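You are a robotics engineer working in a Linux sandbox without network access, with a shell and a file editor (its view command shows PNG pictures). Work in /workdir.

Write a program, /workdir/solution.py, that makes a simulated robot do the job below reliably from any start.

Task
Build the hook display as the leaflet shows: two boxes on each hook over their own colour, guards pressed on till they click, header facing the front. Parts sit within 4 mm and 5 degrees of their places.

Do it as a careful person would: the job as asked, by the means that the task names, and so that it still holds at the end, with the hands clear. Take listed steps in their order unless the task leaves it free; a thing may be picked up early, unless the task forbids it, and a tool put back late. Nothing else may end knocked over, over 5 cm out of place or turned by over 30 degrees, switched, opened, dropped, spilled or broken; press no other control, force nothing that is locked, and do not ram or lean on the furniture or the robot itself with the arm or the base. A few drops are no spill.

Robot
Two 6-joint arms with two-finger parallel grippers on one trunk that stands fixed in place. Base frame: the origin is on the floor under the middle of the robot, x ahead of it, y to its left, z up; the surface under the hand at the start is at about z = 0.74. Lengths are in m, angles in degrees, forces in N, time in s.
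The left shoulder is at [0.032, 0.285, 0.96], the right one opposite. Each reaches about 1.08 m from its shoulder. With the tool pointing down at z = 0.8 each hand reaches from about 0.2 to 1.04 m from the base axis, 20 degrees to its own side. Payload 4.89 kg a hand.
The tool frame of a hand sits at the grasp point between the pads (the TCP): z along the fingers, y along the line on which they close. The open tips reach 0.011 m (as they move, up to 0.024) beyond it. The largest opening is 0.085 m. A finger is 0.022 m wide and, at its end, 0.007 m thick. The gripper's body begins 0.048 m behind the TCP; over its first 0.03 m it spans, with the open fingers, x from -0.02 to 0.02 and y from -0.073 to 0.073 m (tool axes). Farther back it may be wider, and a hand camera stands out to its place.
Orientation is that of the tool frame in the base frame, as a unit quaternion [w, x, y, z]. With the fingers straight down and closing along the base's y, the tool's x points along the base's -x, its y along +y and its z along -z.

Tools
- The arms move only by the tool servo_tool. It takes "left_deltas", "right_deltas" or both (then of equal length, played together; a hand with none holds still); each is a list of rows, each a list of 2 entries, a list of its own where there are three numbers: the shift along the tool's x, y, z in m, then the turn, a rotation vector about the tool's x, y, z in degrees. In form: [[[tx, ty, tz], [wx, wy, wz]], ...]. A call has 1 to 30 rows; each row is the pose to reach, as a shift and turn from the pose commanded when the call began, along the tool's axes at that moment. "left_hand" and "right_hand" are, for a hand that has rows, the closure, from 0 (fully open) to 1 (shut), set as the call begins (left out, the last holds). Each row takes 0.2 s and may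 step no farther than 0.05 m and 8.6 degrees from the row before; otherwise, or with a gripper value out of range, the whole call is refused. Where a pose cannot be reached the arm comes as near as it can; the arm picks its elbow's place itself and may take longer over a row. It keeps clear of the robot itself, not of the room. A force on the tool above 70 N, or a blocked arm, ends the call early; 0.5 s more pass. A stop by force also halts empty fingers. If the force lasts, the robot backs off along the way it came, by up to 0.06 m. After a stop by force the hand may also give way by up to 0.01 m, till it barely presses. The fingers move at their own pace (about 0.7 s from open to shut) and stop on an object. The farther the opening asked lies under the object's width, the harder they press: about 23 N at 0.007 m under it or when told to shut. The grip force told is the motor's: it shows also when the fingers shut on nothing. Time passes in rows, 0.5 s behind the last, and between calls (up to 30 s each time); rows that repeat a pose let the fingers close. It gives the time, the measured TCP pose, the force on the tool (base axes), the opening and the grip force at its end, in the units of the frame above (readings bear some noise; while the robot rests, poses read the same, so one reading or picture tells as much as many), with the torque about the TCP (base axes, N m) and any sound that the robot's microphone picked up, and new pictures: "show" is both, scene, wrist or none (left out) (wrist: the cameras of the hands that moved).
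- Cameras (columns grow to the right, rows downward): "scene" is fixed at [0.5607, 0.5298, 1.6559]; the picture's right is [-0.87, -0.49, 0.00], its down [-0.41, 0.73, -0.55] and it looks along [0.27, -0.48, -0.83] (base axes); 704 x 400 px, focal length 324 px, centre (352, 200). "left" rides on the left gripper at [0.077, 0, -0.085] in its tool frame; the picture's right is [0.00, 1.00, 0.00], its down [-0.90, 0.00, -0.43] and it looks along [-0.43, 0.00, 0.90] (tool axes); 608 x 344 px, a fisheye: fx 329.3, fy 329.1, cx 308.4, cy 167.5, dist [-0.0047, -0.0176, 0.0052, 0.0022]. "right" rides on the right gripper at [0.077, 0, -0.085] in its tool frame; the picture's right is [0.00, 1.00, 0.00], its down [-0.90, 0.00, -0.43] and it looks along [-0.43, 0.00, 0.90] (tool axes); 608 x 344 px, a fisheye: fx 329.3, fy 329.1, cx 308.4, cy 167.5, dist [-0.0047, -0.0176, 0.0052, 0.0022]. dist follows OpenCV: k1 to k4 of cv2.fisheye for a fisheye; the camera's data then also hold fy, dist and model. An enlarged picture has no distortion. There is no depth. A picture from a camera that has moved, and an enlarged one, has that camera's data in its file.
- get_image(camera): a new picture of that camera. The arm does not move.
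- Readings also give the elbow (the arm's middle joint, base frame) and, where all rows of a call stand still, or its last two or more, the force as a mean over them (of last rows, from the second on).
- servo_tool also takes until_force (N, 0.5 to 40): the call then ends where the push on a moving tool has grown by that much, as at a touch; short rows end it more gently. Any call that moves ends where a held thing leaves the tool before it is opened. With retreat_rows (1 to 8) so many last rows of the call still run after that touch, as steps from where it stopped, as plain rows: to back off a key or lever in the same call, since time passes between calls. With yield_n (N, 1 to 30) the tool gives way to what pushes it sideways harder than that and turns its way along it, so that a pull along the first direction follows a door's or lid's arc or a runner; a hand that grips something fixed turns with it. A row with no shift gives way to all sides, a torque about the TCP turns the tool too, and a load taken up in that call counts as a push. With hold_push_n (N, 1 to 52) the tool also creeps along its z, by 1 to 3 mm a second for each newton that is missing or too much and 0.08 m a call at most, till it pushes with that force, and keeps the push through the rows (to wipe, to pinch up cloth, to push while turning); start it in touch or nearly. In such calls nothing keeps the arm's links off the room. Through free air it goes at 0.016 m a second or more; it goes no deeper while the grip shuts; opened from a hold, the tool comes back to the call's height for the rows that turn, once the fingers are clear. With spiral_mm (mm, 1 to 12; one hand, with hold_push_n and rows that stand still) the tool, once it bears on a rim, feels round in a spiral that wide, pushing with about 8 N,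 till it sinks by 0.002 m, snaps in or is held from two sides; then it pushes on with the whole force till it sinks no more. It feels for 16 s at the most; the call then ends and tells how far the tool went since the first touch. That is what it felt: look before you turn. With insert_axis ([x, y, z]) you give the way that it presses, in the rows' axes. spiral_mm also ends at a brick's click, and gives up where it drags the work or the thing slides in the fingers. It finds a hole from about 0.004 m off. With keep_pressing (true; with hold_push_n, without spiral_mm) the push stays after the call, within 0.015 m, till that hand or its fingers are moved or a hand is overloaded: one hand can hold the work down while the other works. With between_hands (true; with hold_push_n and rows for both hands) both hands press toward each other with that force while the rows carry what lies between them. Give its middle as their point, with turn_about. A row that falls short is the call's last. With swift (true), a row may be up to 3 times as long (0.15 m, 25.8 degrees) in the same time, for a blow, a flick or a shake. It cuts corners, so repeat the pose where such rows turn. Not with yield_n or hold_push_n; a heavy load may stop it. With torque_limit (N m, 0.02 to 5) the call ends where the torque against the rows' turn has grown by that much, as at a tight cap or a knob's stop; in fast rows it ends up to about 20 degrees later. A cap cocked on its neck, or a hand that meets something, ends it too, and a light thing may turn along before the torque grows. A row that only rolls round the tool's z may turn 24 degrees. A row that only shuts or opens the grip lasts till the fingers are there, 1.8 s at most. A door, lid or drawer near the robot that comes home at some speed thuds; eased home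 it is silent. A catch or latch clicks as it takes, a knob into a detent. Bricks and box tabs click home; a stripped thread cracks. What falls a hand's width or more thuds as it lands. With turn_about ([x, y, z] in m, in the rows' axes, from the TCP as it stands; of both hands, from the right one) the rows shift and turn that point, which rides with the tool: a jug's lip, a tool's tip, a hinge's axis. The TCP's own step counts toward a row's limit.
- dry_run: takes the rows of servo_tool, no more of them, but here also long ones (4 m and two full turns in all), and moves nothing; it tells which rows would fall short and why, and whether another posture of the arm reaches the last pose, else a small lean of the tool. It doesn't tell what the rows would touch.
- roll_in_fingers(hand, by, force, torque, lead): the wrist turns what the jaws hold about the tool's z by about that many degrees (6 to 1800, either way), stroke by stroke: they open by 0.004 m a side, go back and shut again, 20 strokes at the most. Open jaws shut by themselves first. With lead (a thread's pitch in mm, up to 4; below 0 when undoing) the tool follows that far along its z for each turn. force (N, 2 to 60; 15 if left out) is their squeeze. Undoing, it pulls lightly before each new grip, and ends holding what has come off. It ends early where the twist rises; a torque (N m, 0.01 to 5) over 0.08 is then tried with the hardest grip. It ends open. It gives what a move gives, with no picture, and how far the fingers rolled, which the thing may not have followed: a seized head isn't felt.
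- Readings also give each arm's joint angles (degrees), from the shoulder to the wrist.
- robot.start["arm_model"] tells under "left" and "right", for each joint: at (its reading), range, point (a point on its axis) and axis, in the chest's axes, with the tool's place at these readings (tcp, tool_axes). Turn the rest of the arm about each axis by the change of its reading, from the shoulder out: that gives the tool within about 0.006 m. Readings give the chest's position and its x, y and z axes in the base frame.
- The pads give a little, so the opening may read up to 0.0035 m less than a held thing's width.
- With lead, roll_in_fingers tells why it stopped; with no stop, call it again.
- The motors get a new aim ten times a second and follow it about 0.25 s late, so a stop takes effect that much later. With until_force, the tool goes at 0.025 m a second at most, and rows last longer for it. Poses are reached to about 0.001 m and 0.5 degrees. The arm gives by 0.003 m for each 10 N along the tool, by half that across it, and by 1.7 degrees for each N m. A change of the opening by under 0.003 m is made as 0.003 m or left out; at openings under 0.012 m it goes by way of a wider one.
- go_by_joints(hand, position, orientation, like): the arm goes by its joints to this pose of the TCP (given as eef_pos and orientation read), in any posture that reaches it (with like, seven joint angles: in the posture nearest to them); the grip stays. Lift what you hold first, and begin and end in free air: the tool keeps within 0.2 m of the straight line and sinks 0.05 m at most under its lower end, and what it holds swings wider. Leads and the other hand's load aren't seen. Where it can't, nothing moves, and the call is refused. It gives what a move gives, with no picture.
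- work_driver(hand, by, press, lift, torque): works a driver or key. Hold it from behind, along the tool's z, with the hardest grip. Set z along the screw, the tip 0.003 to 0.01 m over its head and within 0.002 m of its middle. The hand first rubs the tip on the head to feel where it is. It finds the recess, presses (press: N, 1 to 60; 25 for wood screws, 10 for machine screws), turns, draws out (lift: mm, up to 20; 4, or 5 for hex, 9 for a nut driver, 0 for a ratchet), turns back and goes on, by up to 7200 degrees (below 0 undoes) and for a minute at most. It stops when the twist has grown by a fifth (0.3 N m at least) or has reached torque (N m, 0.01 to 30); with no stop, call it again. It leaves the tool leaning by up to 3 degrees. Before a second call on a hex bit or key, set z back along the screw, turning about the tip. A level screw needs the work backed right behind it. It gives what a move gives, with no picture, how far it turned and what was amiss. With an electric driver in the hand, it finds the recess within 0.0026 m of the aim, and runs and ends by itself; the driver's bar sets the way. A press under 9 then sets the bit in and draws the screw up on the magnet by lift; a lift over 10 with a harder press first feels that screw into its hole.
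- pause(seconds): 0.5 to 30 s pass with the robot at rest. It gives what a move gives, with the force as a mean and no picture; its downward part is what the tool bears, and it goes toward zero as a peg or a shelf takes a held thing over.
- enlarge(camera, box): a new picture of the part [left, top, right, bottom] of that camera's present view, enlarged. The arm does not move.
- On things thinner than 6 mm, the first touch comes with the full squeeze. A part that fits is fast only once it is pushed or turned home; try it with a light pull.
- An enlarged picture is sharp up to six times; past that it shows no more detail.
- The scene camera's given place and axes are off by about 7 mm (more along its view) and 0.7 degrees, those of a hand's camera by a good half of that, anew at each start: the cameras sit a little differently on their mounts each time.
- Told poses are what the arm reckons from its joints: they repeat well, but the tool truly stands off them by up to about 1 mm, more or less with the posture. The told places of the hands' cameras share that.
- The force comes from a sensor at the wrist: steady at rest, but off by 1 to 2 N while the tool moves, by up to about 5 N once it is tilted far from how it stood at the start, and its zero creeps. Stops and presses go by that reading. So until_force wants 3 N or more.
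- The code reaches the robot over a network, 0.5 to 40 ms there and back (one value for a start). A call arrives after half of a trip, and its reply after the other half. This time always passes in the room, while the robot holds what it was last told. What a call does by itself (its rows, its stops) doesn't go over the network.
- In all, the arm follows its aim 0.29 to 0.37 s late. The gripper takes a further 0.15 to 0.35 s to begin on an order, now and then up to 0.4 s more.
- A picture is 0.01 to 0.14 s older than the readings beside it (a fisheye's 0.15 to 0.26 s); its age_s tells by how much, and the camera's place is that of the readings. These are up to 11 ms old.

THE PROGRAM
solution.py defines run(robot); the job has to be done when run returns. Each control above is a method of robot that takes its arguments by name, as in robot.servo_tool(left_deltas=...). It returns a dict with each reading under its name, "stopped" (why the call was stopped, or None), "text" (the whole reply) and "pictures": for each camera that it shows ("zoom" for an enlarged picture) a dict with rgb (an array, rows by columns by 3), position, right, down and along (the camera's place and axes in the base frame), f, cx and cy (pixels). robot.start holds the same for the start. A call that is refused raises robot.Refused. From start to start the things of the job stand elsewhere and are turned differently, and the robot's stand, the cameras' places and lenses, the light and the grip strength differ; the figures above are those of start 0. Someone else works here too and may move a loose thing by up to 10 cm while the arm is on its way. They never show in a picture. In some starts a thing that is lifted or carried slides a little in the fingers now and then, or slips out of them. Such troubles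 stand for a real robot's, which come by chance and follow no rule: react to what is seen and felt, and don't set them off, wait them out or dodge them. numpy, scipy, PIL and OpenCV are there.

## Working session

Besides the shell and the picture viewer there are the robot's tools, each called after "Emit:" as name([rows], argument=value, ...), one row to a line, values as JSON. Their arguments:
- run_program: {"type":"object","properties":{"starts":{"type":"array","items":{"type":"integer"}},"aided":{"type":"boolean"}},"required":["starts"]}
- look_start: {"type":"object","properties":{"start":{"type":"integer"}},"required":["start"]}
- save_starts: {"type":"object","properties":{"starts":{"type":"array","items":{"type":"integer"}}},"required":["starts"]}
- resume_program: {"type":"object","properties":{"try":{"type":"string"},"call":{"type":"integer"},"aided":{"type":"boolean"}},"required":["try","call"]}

Start 0 reads:
clock: 0.0
left_eef_pos: [0.5284, 0.1869, 1.0683]
left_orientation: [0.0, 0.0, 1.0, 0.0]
left_ft_force: [0.0, 0.0, 0.0]
left_wrist_torque: [0.0, 0.0, 0.0]
left_finger_gap: 0.085
left_grasp_force: 0.0
left_joint angles: [11.6, 2.8, 0.0, 98.1, 100.9, 90.0, 11.6]
left_elbow: [0.079, 0.409, 1.3841]
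right_eef_pos: [0.6628, -0.195, 1.0434]
right_orientation: [0.0, 0.0, 1.0, 0.0]
right_ft_force: [0.0, 0.0, 0.0]
right_wrist_torque: [0.0, 0.0, 0.0]
right_finger_gap: 0.085
right_grasp_force: 0.0
right_joint angles: [8.4, 19.8, 0.0, 81.1, 101.0, 90.0, 8.4]
right_elbow: [0.202, -0.392, 1.3599]
chest position: [0.0, 0.0002, 0.9602]
chest axes: [[1.0, 0.0, 0.0], [0.0, 1.0, 0.0], [0.0, 0.0, 1.0]]
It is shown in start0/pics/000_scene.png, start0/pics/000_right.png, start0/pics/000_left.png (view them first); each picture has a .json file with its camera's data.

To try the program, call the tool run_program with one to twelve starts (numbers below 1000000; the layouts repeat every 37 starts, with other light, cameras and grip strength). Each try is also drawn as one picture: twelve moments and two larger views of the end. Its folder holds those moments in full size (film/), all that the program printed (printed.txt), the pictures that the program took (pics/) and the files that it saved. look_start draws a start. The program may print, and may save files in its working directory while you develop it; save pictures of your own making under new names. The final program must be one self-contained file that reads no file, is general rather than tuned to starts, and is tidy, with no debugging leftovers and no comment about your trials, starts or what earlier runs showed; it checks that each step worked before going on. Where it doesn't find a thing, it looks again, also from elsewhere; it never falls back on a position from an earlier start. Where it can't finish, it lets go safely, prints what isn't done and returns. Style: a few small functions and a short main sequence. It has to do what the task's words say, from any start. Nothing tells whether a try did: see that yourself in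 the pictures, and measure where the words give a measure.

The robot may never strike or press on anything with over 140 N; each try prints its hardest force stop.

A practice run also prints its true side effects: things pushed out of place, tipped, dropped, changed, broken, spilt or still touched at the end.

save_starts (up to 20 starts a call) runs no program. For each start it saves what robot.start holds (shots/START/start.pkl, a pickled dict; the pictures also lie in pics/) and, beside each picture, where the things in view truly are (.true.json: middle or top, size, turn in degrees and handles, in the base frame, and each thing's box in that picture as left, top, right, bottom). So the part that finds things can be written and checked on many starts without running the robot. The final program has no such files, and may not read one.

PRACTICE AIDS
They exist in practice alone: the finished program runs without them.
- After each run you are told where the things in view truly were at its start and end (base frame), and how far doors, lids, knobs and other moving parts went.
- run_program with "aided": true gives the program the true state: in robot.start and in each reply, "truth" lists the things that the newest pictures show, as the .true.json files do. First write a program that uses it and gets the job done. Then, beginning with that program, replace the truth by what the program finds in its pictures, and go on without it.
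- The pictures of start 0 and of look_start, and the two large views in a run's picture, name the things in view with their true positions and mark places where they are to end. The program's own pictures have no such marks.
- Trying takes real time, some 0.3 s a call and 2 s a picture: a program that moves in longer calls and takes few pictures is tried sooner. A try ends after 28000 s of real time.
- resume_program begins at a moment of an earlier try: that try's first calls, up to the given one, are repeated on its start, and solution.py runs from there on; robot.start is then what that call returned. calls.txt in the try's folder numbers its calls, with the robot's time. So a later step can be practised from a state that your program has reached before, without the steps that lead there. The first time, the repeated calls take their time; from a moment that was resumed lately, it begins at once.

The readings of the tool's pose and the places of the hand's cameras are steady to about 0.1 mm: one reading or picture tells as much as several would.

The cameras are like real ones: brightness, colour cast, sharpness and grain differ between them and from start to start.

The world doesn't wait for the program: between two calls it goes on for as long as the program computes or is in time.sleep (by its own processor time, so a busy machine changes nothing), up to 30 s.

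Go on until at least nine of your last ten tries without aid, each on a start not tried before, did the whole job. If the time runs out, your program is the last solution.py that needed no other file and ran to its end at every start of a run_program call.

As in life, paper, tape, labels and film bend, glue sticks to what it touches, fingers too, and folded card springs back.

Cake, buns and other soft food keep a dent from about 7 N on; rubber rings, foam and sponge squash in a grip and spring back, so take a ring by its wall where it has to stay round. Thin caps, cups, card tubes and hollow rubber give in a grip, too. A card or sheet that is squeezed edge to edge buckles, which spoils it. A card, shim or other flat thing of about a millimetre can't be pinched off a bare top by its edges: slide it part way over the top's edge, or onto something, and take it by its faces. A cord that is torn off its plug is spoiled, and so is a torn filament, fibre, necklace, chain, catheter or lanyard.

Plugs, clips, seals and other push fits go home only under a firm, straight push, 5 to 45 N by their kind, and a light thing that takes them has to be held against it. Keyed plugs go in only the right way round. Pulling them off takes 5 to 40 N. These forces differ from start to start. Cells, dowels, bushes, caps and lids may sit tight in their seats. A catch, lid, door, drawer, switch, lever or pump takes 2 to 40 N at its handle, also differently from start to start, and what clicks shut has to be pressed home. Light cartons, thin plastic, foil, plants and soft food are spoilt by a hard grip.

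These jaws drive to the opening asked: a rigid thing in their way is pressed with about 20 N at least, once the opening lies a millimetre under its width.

```bash
cd /workdir; ls -laR . | head -50; cat start0/pics/*.json; nproc; python3 -c "import cv2, numpy, scipy; print(cv2.__version__, numpy.__version__, scipy.__version__)"
```

```text
.:
total 16
drwxr-xr-x  4 agent agent 4096 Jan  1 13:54 .
drwxr-xr-x 22 root  root  4096 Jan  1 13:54 ..
drwxr-xr-x  2 agent agent 4096 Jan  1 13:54 pics
drwxr-xr-x  3 agent agent 4096 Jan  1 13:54 start0

./pics:
total 8
drwxr-xr-x 2 agent agent 4096 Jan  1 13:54 .
drwxr-xr-x 4 agent agent 4096 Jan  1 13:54 ..

./start0:
total 12
drwxr-xr-x 3 agent agent 4096 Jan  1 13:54 .
drwxr-xr-x 4 agent agent 4096 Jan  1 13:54 ..
drwxr-xr-x 2 agent agent 4096 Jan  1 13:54 pics

./start0/pics:
total 1120
drwxr-xr-x 2 agent agent   4096 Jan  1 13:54 .
drwxr-xr-x 3 agent agent   4096 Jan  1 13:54 ..
-rw-r--r-- 1 agent agent    272 Jan  1  1970 000_left.json
-rw-r--r-- 1 agent agent 339492 Jan  1  1970 000_left.png
-rw-r--r-- 1 agent agent    274 Jan  1  1970 000_right.json
-rw-r--r-- 1 agent agent 351885 Jan  1  1970 000_right.png
-rw-r--r-- 1 agent agent    199 Jan  1  1970 000_scene.json
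-rw-r--r-- 1 agent agent 431657 Jan  1  1970 000_scene.png
{"position": [0.4519, 0.1871, 1.1529], "right": [-0.0004, 1.0, -0.0011], "down": [0.903, 0.0009, 0.4297], "along": [0.4297, -0.0008, -0.903], "f": 329.3, "cx": 308.4, "cy": 167.5, "fy": 329.1, "dist": [-0.0047, -0.0176, 0.0052, 0.0022], "model": "fisheye", "age_s": 0.177}{"position": [0.5854, -0.1957, 1.1295], "right": [-0.0008, 1.0, -0.0003], "down": [0.9029, 0.0009, 0.4298], "along": [0.4298, 0.0001, -0.9029], "f": 329.3, "cx": 308.4, "cy": 167.5, "fy": 329.1, "dist": [-0.0047, -0.0176, 0.0052, 0.0022], "model": "fisheye", "age_s": 0.224}{"position": [0.5607, 0.5298, 1.6559], "right": [-0.8711, -0.4911, 0.0], "down": [-0.4097, 0.7267, -0.5513], "along": [0.2708, -0.4803, -0.8343], "f": 324.2, "cx": 352.0, "cy": 200.0, "age_s": 0.044}2
4.12.0 2.3.5 1.16.1
```

View /workdir/start0/pics/000_scene.png

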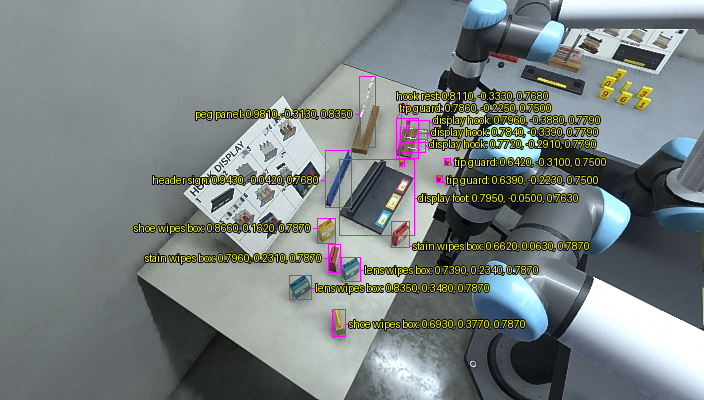

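View /workdir/start0/pics/000_left.png

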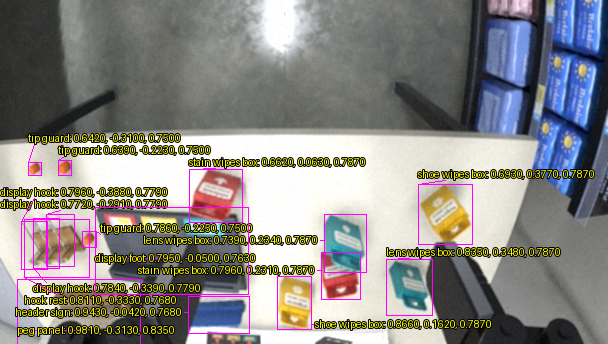

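View /workdir/start0/pics/000_right.png

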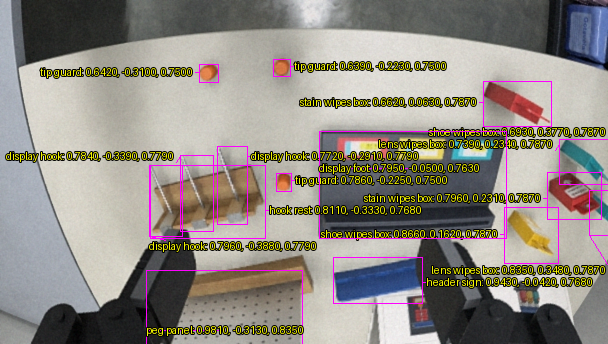

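Emit:
save_starts(starts=[0,1,2,3,4,5,6,7,8,9,10,11,12,13,14,15,16,17,18,19])

```text
shots/0: start.pkl, pics/000_scene.true.json, pics/000_right.true.json, pics/000_left.true.json
shots/1: start.pkl, pics/000_scene.true.json, pics/000_right.true.json, pics/000_left.true.json
shots/2: start.pkl, pics/000_scene.true.json, pics/000_right.true.json, pics/000_left.true.json
shots/3: start.pkl, pics/000_scene.true.json, pics/000_right.true.json, pics/000_left.true.json
shots/4: start.pkl, pics/000_scene.true.json, pics/000_right.true.json, pics/000_left.true.json
shots/5: start.pkl, pics/000_scene.true.json, pics/000_right.true.json, pics/000_left.true.json
shots/6: start.pkl, pics/000_scene.true.json, pics/000_right.true.json, pics/000_left.true.json
shots/7: start.pkl, pics/000_scene.true.json, pics/000_right.true.json, pics/000_left.true.json
shots/8: start.pkl, pics/000_scene.true.json, pics/000_right.true.json, pics/000_left.true.json
shots/9: start.pkl, pics/000_scene.true.json, pics/000_right.true.json, pics/000_left.true.json
shots/10: start.pkl, pics/000_scene.true.json, pics/000_right.true.json, pics/000_left.true.json
shots/11: start.pkl, pics/000_scene.true.json, pics/000_right.true.json, pics/000_left.true.json
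shots/12: start.pkl, pics/000_scene.true.json, pics/000_right.true.json, pics/000_left.true.json
shots/13: start.pkl, pics/000_scene.true.json, pics/000_right.true.json, pics/000_left.true.json
shots/14: start.pkl, pics/000_scene.true.json, pics/000_right.true.json, pics/000_left.true.json
shots/15: start.pkl, pics/000_scene.true.json, pics/000_right.true.json, pics/000_left.true.json
shots/16: start.pkl, pics/000_scene.true.json, pics/000_right.true.json, pics/000_left.true.json
shots/17: start.pkl, pics/000_scene.true.json, pics/000_right.true.json, pics/000_left.true.json
shots/18: start.pkl, pics/000_scene.true.json, pics/000_right.true.json, pics/000_left.true.json
shots/19: start.pkl, pics/000_scene.true.json, pics/000_right.true.json, pics/000_left.true.json
```

```bash
cd /workdir; cat > solution.py <<'EOF'
import numpy as np
from PIL import Image
def run(robot):
    print({k:(v if k not in('pictures',) else list(v)) for k,v in robot.start.items()})
    for i,b in enumerate([[170,90,350,260],[320,60,470,250],[270,190,430,350],[330,140,430,240],[380,100,460,190],[480,0,704,130]]):
        r=robot.enlarge(camera='scene',box=b)
        print(r['text'], r['pictures']['zoom']['rgb'].shape)
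    for i,b in enumerate([[140,130,280,250],[310,110,510,250],[140,240,320,344],[320,240,440,320],[190,50,300,100],[470,70,608,270]]):
        r=robot.enlarge(camera='right',box=b)
        print(r['text'], r['pictures']['zoom']['rgb'].shape)
EOF
```

```text
(no output)
```

Emit:
run_program(starts=[0], aided=true)

```text
start 0: the program ran to its end; ended at 0 s after 12 calls; force stops 0; side effects: none; picture: runs/002_start0/film.png
truly, at the start (base frame, m): peg panel middle [0.981, -0.313, 0.835], turned -74.0 degrees; header sign middle [0.943, -0.042, 0.768], turned 101.0 degrees; display hook middle [0.772, -0.291, 0.779], turned -76.0 degrees; lens wipes box middle [0.739, 0.234, 0.787], turned -117.0 degrees; lens wipes box middle [0.835, 0.348, 0.787], turned -113.0 degrees; display hook middle [0.784, -0.339, 0.779], turned -76.0 degrees; shoe wipes box middle [0.693, 0.377, 0.787], turned -45.0 degrees; shoe wipes box middle [0.866, 0.162, 0.787], turned -113.0 degrees; display hook middle [0.796, -0.388, 0.779], turned -76.0 degrees; stain wipes box middle [0.662, 0.063, 0.787], turned -107.0 degrees; stain wipes box middle [0.796, 0.231, 0.787], turned -73.0 degrees; tip guard middle [0.639, -0.223, 0.75], turned -139.0 degrees; tip guard middle [0.786, -0.225, 0.75], turned -112.0 degrees; tip guard middle [0.642, -0.31, 0.75], turned -122.0 degrees; display foot middle [0.795, -0.05, 0.763], turned -90.0 degrees; hook rest middle [0.811, -0.333, 0.768], turned -76.0 degrees
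truly, at the end (base frame, m): peg panel middle [0.981, -0.313, 0.835], turned -74.0 degrees; header sign middle [0.943, -0.042, 0.768], turned 101.0 degrees; display hook middle [0.772, -0.291, 0.779], turned -76.0 degrees; lens wipes box middle [0.739, 0.234, 0.787], turned -117.0 degrees; lens wipes box middle [0.835, 0.348, 0.787], turned -113.0 degrees; display hook middle [0.784, -0.339, 0.779], turned -76.0 degrees; shoe wipes box middle [0.693, 0.377, 0.787], turned -45.0 degrees; shoe wipes box middle [0.866, 0.162, 0.787], turned -113.0 degrees; display hook middle [0.796, -0.388, 0.779], turned -76.0 degrees; stain wipes box middle [0.662, 0.063, 0.787], turned -107.0 degrees; stain wipes box middle [0.796, 0.231, 0.787], turned -73.0 degrees; tip guard middle [0.639, -0.223, 0.75], turned -139.0 degrees; tip guard middle [0.786, -0.225, 0.75], turned -112.0 degrees; tip guard middle [0.642, -0.31, 0.75], turned -122.0 degrees; display foot middle [0.795, -0.05, 0.763], turned -90.0 degrees; hook rest middle [0.811, -0.333, 0.768], turned -76.0 degrees
': [0.74, 0.76]}, {'name': 'display foot', 'centre': [0.795, -0.05, 0.763], 'size': [0.256, 0.156, 0.046], 'yaw': -90.0, 'tilt': 0, 'foot_top_z': [0.74, 0.786]}, {'name': 'hook rest', 'centre': [0.811, -0.333, 0.768], 'size': [0.15, 0.058, 0.056], 'yaw': -76.0, 'tilt': 0, 'foot_top_z': [0.74, 0.796]}], 'pictures': ['scene', 'right', 'left'], 'arm_model': {'left': {'at': [11.6, 2.78, 0.0, 98.12, 100.91, 89.99, 11.59], 'range': [[-170.0, 170.0], [-95.0, 112.0], [0.0, 0.0], [2.0, 164.0], [-66.0, 273.0], [-170.0, 170.0], [-175.0, 175.0]], 'point': [[0.06, 0.42, 0.0], [0.0322, 0.2848, 0.0], [0.0322, 0.2848, 0.0], [0.0788, 0.409, 0.4245], [0.4559, 0.3316, 0.3503], [0.4303, 0.2072, 0.3503], [0.5283, 0.1871, 0.2503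]], 'axis': [[0.0, 0.0, -1.0], [0.2011, 0.9796, 0.0], [0.0, 0.0, 0.0], [0.2011, 0.9796, 0.0], [-0.2011, -0.9796, 0.0], [0.9796, -0.2011, 0.0], [0.0, 0.0001, 1.0]], 'slides': [False, False, False, False, False, False, False], 'tcp': [0.5283, 0.187, 0.1083], 'tool_axes': [[-1.0, 0.0003, 0.0], [0.0003, 1.0, -0.0001], [0.0, -0.0001, -1.0]]}, 'right': {'at': [8.43, 19.83, 0.0, 81.11, 100.96, 89.99, 8.45], 'range': [[-170.0, 170.0], [-95.0, 112.0], [0.0, 0.0], [2.0, 164.0], [-66.0, 273.0], [-170.0, 170.0], [-175.0, 175.0]], 'point': [[0.06, -0.42, 0.0], [0.0398, -0.2835, 0.0], [0.0398, -0.2835, 0.0], [0.2016, -0.3919, 0.3998], [0.5823, -0.3355, 0.3254], [0.5637, -0.2099, 0.3254], [0.6626, -0.1952, 0.2255]], 'axis': [[0.0, 0.0, 1.0], [-0.1467, 0.9892, 0.0], [0.0, 0.0, 0.0], [-0.1467, 0.9892, 0.0], [0.1467, -0.9892, 0.0], [-0.9892, -0.1467, -0.0004], [0.0003, 0.0003, -1.0]], 'slides': [False, False, False, False, False, False, False], 'tcp': [0.6627, -0.1951, 0.0834], 'tool_axes': [[-1.0, 0.0002, -0.0003], [0.0002, 1.0, 0.0003], [0.0003, 0.0003, -1.0]]}}}
2.35 times; it has an f, cx and cy of its own (400, 704, 3)
2.11 times; it has an f, cx and cy of its own (400, 704, 3)
2.50 times; it has an f, cx and cy of its own (400, 704, 3)
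4.00 times; it has an f, cx and cy of its own (400, 704, 3)
4.45 times; it has an f, cx and cy of its own (400, 704, 3)
3.08 times; it has an f, cx and cy of its own (400, 704, 3)
3.76 times; it has an f, cx and cy of its own (608, 608, 3)
2.56 times; it has an f, cx and cy of its own (608, 608, 3)
2.73 times; it has an f, cx and cy of its own (608, 608, 3)
4.35 times; it has an f, cx and cy of its own (608, 608, 3)
5.00 times; it has an f, cx and cy of its own (608, 608, 3)
1.99 times; it has an f, cx and cy of its own (608, 608, 3)
```

```bash
cd /workdir; ls -R runs | head -60; cat runs/002_start0/printed.txt | head -c 6000; echo; cat shots/0/pics/000_scene.true.json
```

```text
runs:
002_start0

runs/002_start0:
calls.txt
film
film.png
pics
printed.txt
solution.py

runs/002_start0/film:
00_0s.png
01_0s.png
02_0s.png
03_0s.png
04_0s.png
05_0s.png
06_0s.png
07_0s.png
08_0s.png
09_0s.png
10_0s.png
11_0s.png

runs/002_start0/pics:
000_left.json
000_left.png
000_right.json
000_right.png
000_scene.json
000_scene.png
001_zoom.json
001_zoom.png
002_zoom.json
002_zoom.png
003_zoom.json
003_zoom.png
004_zoom.json
004_zoom.png
005_zoom.json
005_zoom.png
006_zoom.json
006_zoom.png
007_zoom.json
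007_zoom.png
008_zoom.json
008_zoom.png
009_zoom.json
009_zoom.png
010_zoom.json
010_zoom.png
011_zoom.json
011_zoom.png
012_zoom.json
012_zoom.png
{'stopped': None, 'text': 'clock: 0.0\nleft_eef_pos: [0.5284, 0.1869, 1.0683]\nleft_orientation: [0.0, 0.0, 1.0, 0.0]\nleft_ft_force: [0.0, 0.0, 0.0]\nleft_wrist_torque: [0.0, 0.0, 0.0]\nleft_finger_gap: 0.085\nleft_grasp_force: 0.0\nleft_joint angles: [11.6, 2.8, 0.0, 98.1, 100.9, 90.0, 11.6]\nleft_elbow: [0.079, 0.409, 1.3841]\nright_eef_pos: [0.6628, -0.195, 1.0434]\nright_orientation: [0.0, 0.0, 1.0, 0.0]\nright_ft_force: [0.0, 0.0, 0.0]\nright_wrist_torque: [0.0, 0.0, 0.0]\nright_finger_gap: 0.085\nright_grasp_force: 0.0\nright_joint angles: [8.4, 19.8, 0.0, 81.1, 101.0, 90.0, 8.4]\nright_elbow: [0.202, -0.392, 1.3599]\nchest position: [0.0, 0.0002, 0.9602]\nchest axes: [[1.0, 0.0, 0.0], [0.0, 1.0, 0.0], [0.0, 0.0, 1.0]]', 'clock': 0.0, 'left_eef_pos': [0.5284, 0.1869, 1.0683], 'left_orientation': [0.0, 0.0, 1.0, 0.0], 'left_ft_force': [0.0, 0.0, 0.0], 'left_wrist_torque': [0.0, 0.0, 0.0], 'left_finger_gap': 0.085, 'left_grasp_force': 0.0, 'left_joint angles': [11.6, 2.8, 0.0, 98.1, 100.9, 90.0, 11.6], 'left_elbow': [0.079, 0.409, 1.3841], 'right_eef_pos': [0.6628, -0.195, 1.0434], 'right_orientation': [0.0, 0.0, 1.0, 0.0], 'right_ft_force': [0.0, 0.0, 0.0], 'right_wrist_torque': [0.0, 0.0, 0.0], 'right_finger_gap': 0.085, 'right_grasp_force': 0.0, 'right_joint angles': [8.4, 19.8, 0.0, 81.1, 101.0, 90.0, 8.4], 'right_elbow': [0.202, -0.392, 1.3599], 'chest position': [0.0, 0.0002, 0.9602], 'chest axes': [[1.0, 0.0, 0.0], [0.0, 1.0, 0.0], [0.0, 0.0, 1.0]], 'truth': [{'name': 'peg panel', 'centre': [0.981, -0.313, 0.835], 'size': [0.228, 0.006, 0.179], 'yaw': -74.0, 'tilt': 0, 'foot_top_z': [0.746, 0.925]}, {'name': 'header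 sign', 'centre': [0.943, -0.042, 0.768], 'size': [0.22, 0.018, 0.056], 'yaw': 101.0, 'tilt': 0, 'foot_top_z': [0.74, 0.796]}, {'name': 'display hook', 'centre': [0.772, -0.291, 0.779], 'size': [0.02, 0.039, 0.091], 'yaw': -76.0, 'tilt': 91, 'foot_top_z': [0.759, 0.799]}, {'name': 'lens wipes box', 'centre': [0.739, 0.234, 0.787], 'size': [0.05, 0.022, 0.094], 'yaw': -117.0, 'tilt': 0, 'foot_top_z': [0.74, 0.834]}, {'name': 'lens wipes box', 'centre': [0.835, 0.348, 0.787], 'size': [0.05, 0.022, 0.094], 'yaw': -113.0, 'tilt': 0, 'foot_top_z': [0.74, 0.834]}, {'name': 'display hook', 'centre': [0.784, -0.339, 0.779], 'size': [0.02, 0.039, 0.091], 'yaw': -76.0, 'tilt': 91, 'foot_top_z': [0.759, 0.799]}, {'name': 'shoe wipes box', 'centre': [0.693, 0.377, 0.787], 'size': [0.05, 0.022, 0.094], 'yaw': -45.0, 'tilt': 0, 'foot_top_z': [0.74, 0.834]}, {'name': 'shoe wipes box', 'centre': [0.866, 0.162, 0.787], 'size': [0.05, 0.022, 0.094], 'yaw': -113.0, 'tilt': 0, 'foot_top_z': [0.74, 0.834]}, {'name': 'display hook', 'centre': [0.796, -0.388, 0.779], 'size': [0.02, 0.039, 0.091], 'yaw': -76.0, 'tilt': 91, 'foot_top_z': [0.759, 0.799]}, {'name': 'stain wipes box', 'centre': [0.662, 0.063, 0.787], 'size': [0.05, 0.022, 0.094], 'yaw': -107.0, 'tilt': 0, 'foot_top_z': [0.74, 0.834]}, {'name': 'stain wipes box', 'centre': [0.796, 0.231, 0.787], 'size': [0.05, 0.022, 0.094], 'yaw': -73.0, 'tilt': 0, 'foot_top_z': [0.74, 0.834]}, {'name': 'tip guard', 'centre': [0.639, -0.223, 0.75], 'size': [0.018, 0.018, 0.02], 'yaw': -139.0, 'tilt': 0, 'foot_top_z': [0.74, 0.76]}, {'name': 'tip guard', 'centre': [0.786, -0.225, 0.75], 'size': [0.018, 0.018, 0.02], 'yaw': -112.0, 'tilt': 0, 'foot_top_z': [0.74, 0.76]}, {'name': 'tip guard', 'centre': [0.642, -0.31, 0.75], 'size': [0.018, 0.018, 0.02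], 'yaw': -122.0, 'tilt': 0, 'foot_top_z': [0.74, 0.76]}, {'name': 'display foot', 'centre': [0.795, -0.05, 0.763], 'size': [0.256, 0.156, 0.046], 'yaw': -90.0, 'tilt': 0, 'foot_top_z': [0.74, 0.786]}, {'name': 'hook rest', 'centre': [0.811, -0.333, 0.768], 'size': [0.15, 0.058, 0.056], 'yaw': -76.0, 'tilt': 0, 'foot_top_z': [0.74, 0.796]}], 'pictures': ['scene', 'right', 'left'], 'arm_model': {'left': {'at': [11.6, 2.78, 0.0, 98.12, 100.91, 89.99, 11.59], 'range': [[-170.0, 170.0], [-95.0, 112.0], [0.0, 0.0], [2.0, 164.0], [-66.0, 273.0], [-170.0, 170.0], [-175.0, 175.0]], 'point': [[0.06, 0.42, 0.0], [0.0322, 0.2848, 0.0], [0.0322, 0.2848, 0.0], [0.0788, 0.409, 0.4245], [0.4559, 0.3316, 0.3503], [0.4303, 0.2072, 0.3503], [0.5283, 0.1871, 0.2503]], 'axis': [[0.0, 0.0, -1.0], [0.2011, 0.9796, 0.0], [0.0, 0.0, 0.0], [0.2011, 0.9796, 0.0], [-0.2011, -0.9796, 0.0], [0.9796, -0.2011, 0.0], [0.0, 0.0001, 1.0]], 'slides': [False, False, False, False, False, False, False], 'tcp': [0.5283, 0.187, 0.1083], 'tool_axes': [[-1.0, 0.0003, 0.0], [0.0003, 1.0, -0.0001], [0.0, -0.0001, -1.0]]}, 'right': {'at': [8.43, 19.83, 0.0, 81.11, 100.96, 89.99, 8.45], 'range': [[-170.0, 170.0], [-95.0, 112.0], [0.0, 0.0], [2.0, 164.0], [-66.0, 273.0], [-170.0, 170.0], [-175.0, 175.0]], 'point': [[0.06, -0.42, 0.0], [0.0398, -0.2835, 0.0], [0.0398, -0.2835, 0.0], [0.2016, -0.3919, 0.3998], [0.5823, -0.3355, 0.3254], [0.5637, -0.2099, 0.3254], [0.6626, -0.1952, 0.2255]], 'axis': [[0.0, 0.0, 1.0], [-0.1467, 0.9892, 0.0], [0.0, 0.0, 0.0], [-0.1467, 0.9892, 0.0], [0.1467, -0.9892, 0.0], [-0.9892, -0.1467, -0.0004], [0.0003, 0.0003, -1.0]], 'slides': [False, False, False, False, False, False, False], 'tcp': [0.6627, -0.1951, 0.0834], 'tool_axes': [[-1.0, 0.0002, -0.0003], [0.0002, 1.0, 0.0003], [0.0003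, 0.0003, -1.0]]}}}
2.35 times; it has an f, cx and cy of its own (400, 704, 3)
2.11 times; it has an f, cx and cy of its own (400, 704, 3)
2.50 times; it has an f, cx and cy of its own (400, 704, 3)
4.00 times; it has an f, cx and cy of its own (400, 704, 3)
4.45 times; it has an f, cx and cy of its own (400, 704, 3)
3.08 times; it has an f, cx and cy of its own (400, 704, 3)
3.76 times; it has an f, cx and cy of its own (608, 608, 3)
2.56 times; it has an f, cx and cy of its own (608, 608, 3)
2.73 times; it has an f, cx and cy of its own (608, 608, 3)
4.35 times; it has an f, cx and cy of its own (608, 608, 3)
5.00 times; it has an f, cx and cy of its own (608, 608, 3)
1.99 times; it has an f, cx and cy of its own (608, 608, 3)

{"time_s": 0.0, "things": [{"name": "peg panel", "centre": [0.981, -0.313, 0.835], "size": [0.228, 0.006, 0.179], "yaw": -74.0, "tilt": 0, "foot_top_z": [0.746, 0.925], "box": [359, 76, 375, 147]}, {"name": "header sign", "centre": [0.943, -0.042, 0.768], "size": [0.22, 0.018, 0.056], "yaw": 101.0, "tilt": 0, "foot_top_z": [0.74, 0.796], "box": [325, 150, 351, 207]}, {"name": "display hook", "centre": [0.772, -0.291, 0.779], "size": [0.02, 0.039, 0.091], "yaw": -76.0, "tilt": 91, "foot_top_z": [0.759, 0.799], "box": [401, 139, 425, 152]}, {"name": "lens wipes box", "centre": [0.739, 0.234, 0.787], "size": [0.05, 0.022, 0.094], "yaw": -117.0, "tilt": 0, "foot_top_z": [0.74, 0.834], "box": [341, 257, 360, 281]}, {"name": "lens wipes box", "centre": [0.835, 0.348, 0.787], "size": [0.05, 0.022, 0.094], "yaw": -113.0, "tilt": 0, "foot_top_z": [0.74, 0.834], "box": [289, 275, 311, 299]}, {"name": "display hook", "centre": [0.784, -0.339, 0.779], "size": [0.02, 0.039, 0.091], "yaw": -76.0, "tilt": 91, "foot_top_z": [0.759, 0.799], "box": [403, 129, 427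, 142]}, {"name": "shoe wipes box", "centre": [0.693, 0.377, 0.787], "size": [0.05, 0.022, 0.094], "yaw": -45.0, "tilt": 0, "foot_top_z": [0.74, 0.834], "box": [332, 309, 345, 336]}, {"name": "shoe wipes box", "centre": [0.866, 0.162, 0.787], "size": [0.05, 0.022, 0.094], "yaw": -113.0, "tilt": 0, "foot_top_z": [0.74, 0.834], "box": [317, 218, 335, 243]}, {"name": "display hook", "centre": [0.796, -0.388, 0.779], "size": [0.02, 0.039, 0.091], "yaw": -76.0, "tilt": 91, "foot_top_z": [0.759, 0.799], "box": [406, 120, 429, 133]}, {"name": "stain wipes box", "centre": [0.662, 0.063, 0.787], "size": [0.05, 0.022, 0.094], "yaw": -107.0, "tilt": 0, "foot_top_z": [0.74, 0.834], "box": [391, 221, 409, 247]}, {"name": "stain wipes box", "centre": [0.796, 0.231, 0.787], "size": [0.05, 0.022, 0.094], "yaw": -73.0, "tilt": 0, "foot_top_z": [0.74, 0.834], "box": [328, 244, 340, 272]}, {"name": "tip guard", "centre": [0.639, -0.223, 0.75], "size": [0.018, 0.018, 0.02], "yaw": -139.0, "tilt": 0, "foot_top_z": [0.74, 0.76], "box": [436, 175, 442, 182]}, {"name": "tip guard", "centre": [0.786, -0.225, 0.75], "size": [0.018, 0.018, 0.02], "yaw": -112.0, "tilt": 0, "foot_top_z": [0.74, 0.76], "box": [399, 159, 404, 166]}, {"name": "tip guard", "centre": [0.642, -0.31, 0.75], "size": [0.018, 0.018, 0.02], "yaw": -122.0, "tilt": 0, "foot_top_z": [0.74, 0.76], "box": [444, 158, 450, 165]}, {"name": "display foot", "centre": [0.795, -0.05, 0.763], "size": [0.256, 0.156, 0.046], "yaw": -90.0, "tilt": 0, "foot_top_z": [0.74, 0.786], "box": [339, 159, 414, 235]}, {"name": "hook rest", "centre": [0.811, -0.333, 0.768], "size": [0.15, 0.058, 0.056], "yaw": -76.0, "tilt": 0, "foot_top_z": [0.74, 0.796], "box": [396, 118, 418, 158]}]}
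```

View /workdir/runs/002_start0/film.png

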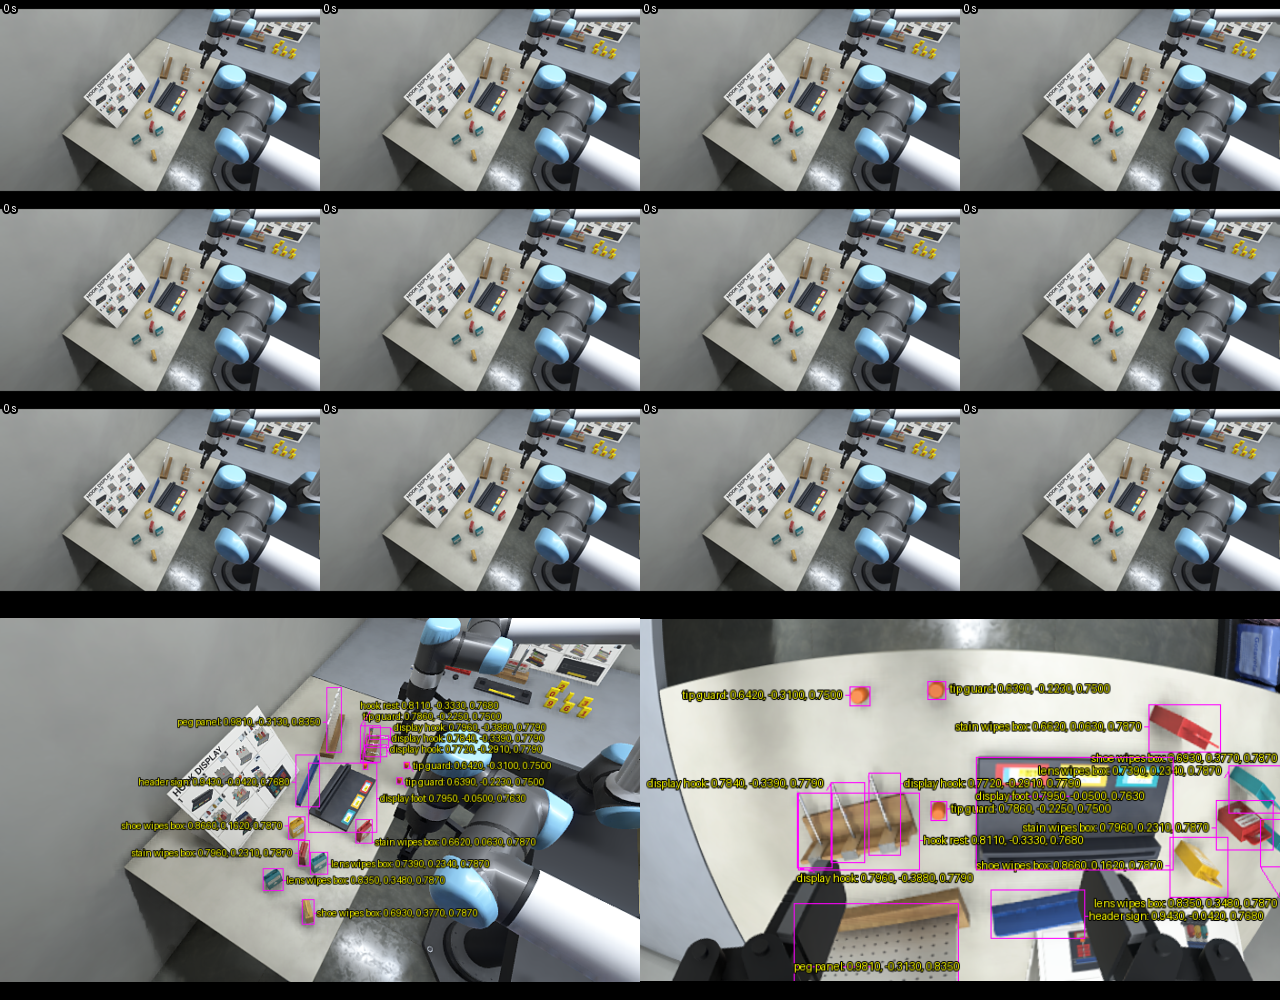

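```bash
cd /workdir; cat > mont.py <<'EOF'
import sys
from PIL import Image
def mont(files,out,cols=2,scale=1.0):
    ims=[Image.open(f).convert('RGB') for f in files]
    ims=[i.resize((int(i.width*scale),int(i.height*scale)),Image.LANCZOS) for i in ims]
    w=max(i.width for i in ims);h=max(i.height for i in ims)
    rows=(len(ims)+cols-1)//cols
    m=Image.new('RGB',(w*cols,h*rows))
    for k,i in enumerate(ims): m.paste(i,((k%cols)*w,(k//cols)*h))
    m.save(out)
if __name__=='__main__':
    mont(sys.argv[4:],sys.argv[1],int(sys.argv[2]),float(sys.argv[3]))
EOF
mkdir -p v; python3 mont.py v/a.png 2 1 runs/002_start0/pics/00[1-6]_zoom.png; python3 mont.py v/b.png 3 1 runs/002_start0/pics/00[7-9]_zoom.png runs/002_start0/pics/01*_zoom.png; cat runs/002_start0/pics/007_zoom.json
```

```text
{"position": [0.5855, -0.1958, 1.1294], "right": [-0.0009, 1.0, -0.0002], "down": [0.9031, 0.0009, 0.4295], "along": [0.4295, 0.0002, -0.9031], "f": 1239.4, "cx": 715.2, "cy": 206.7, "age_s": 0.197}
```

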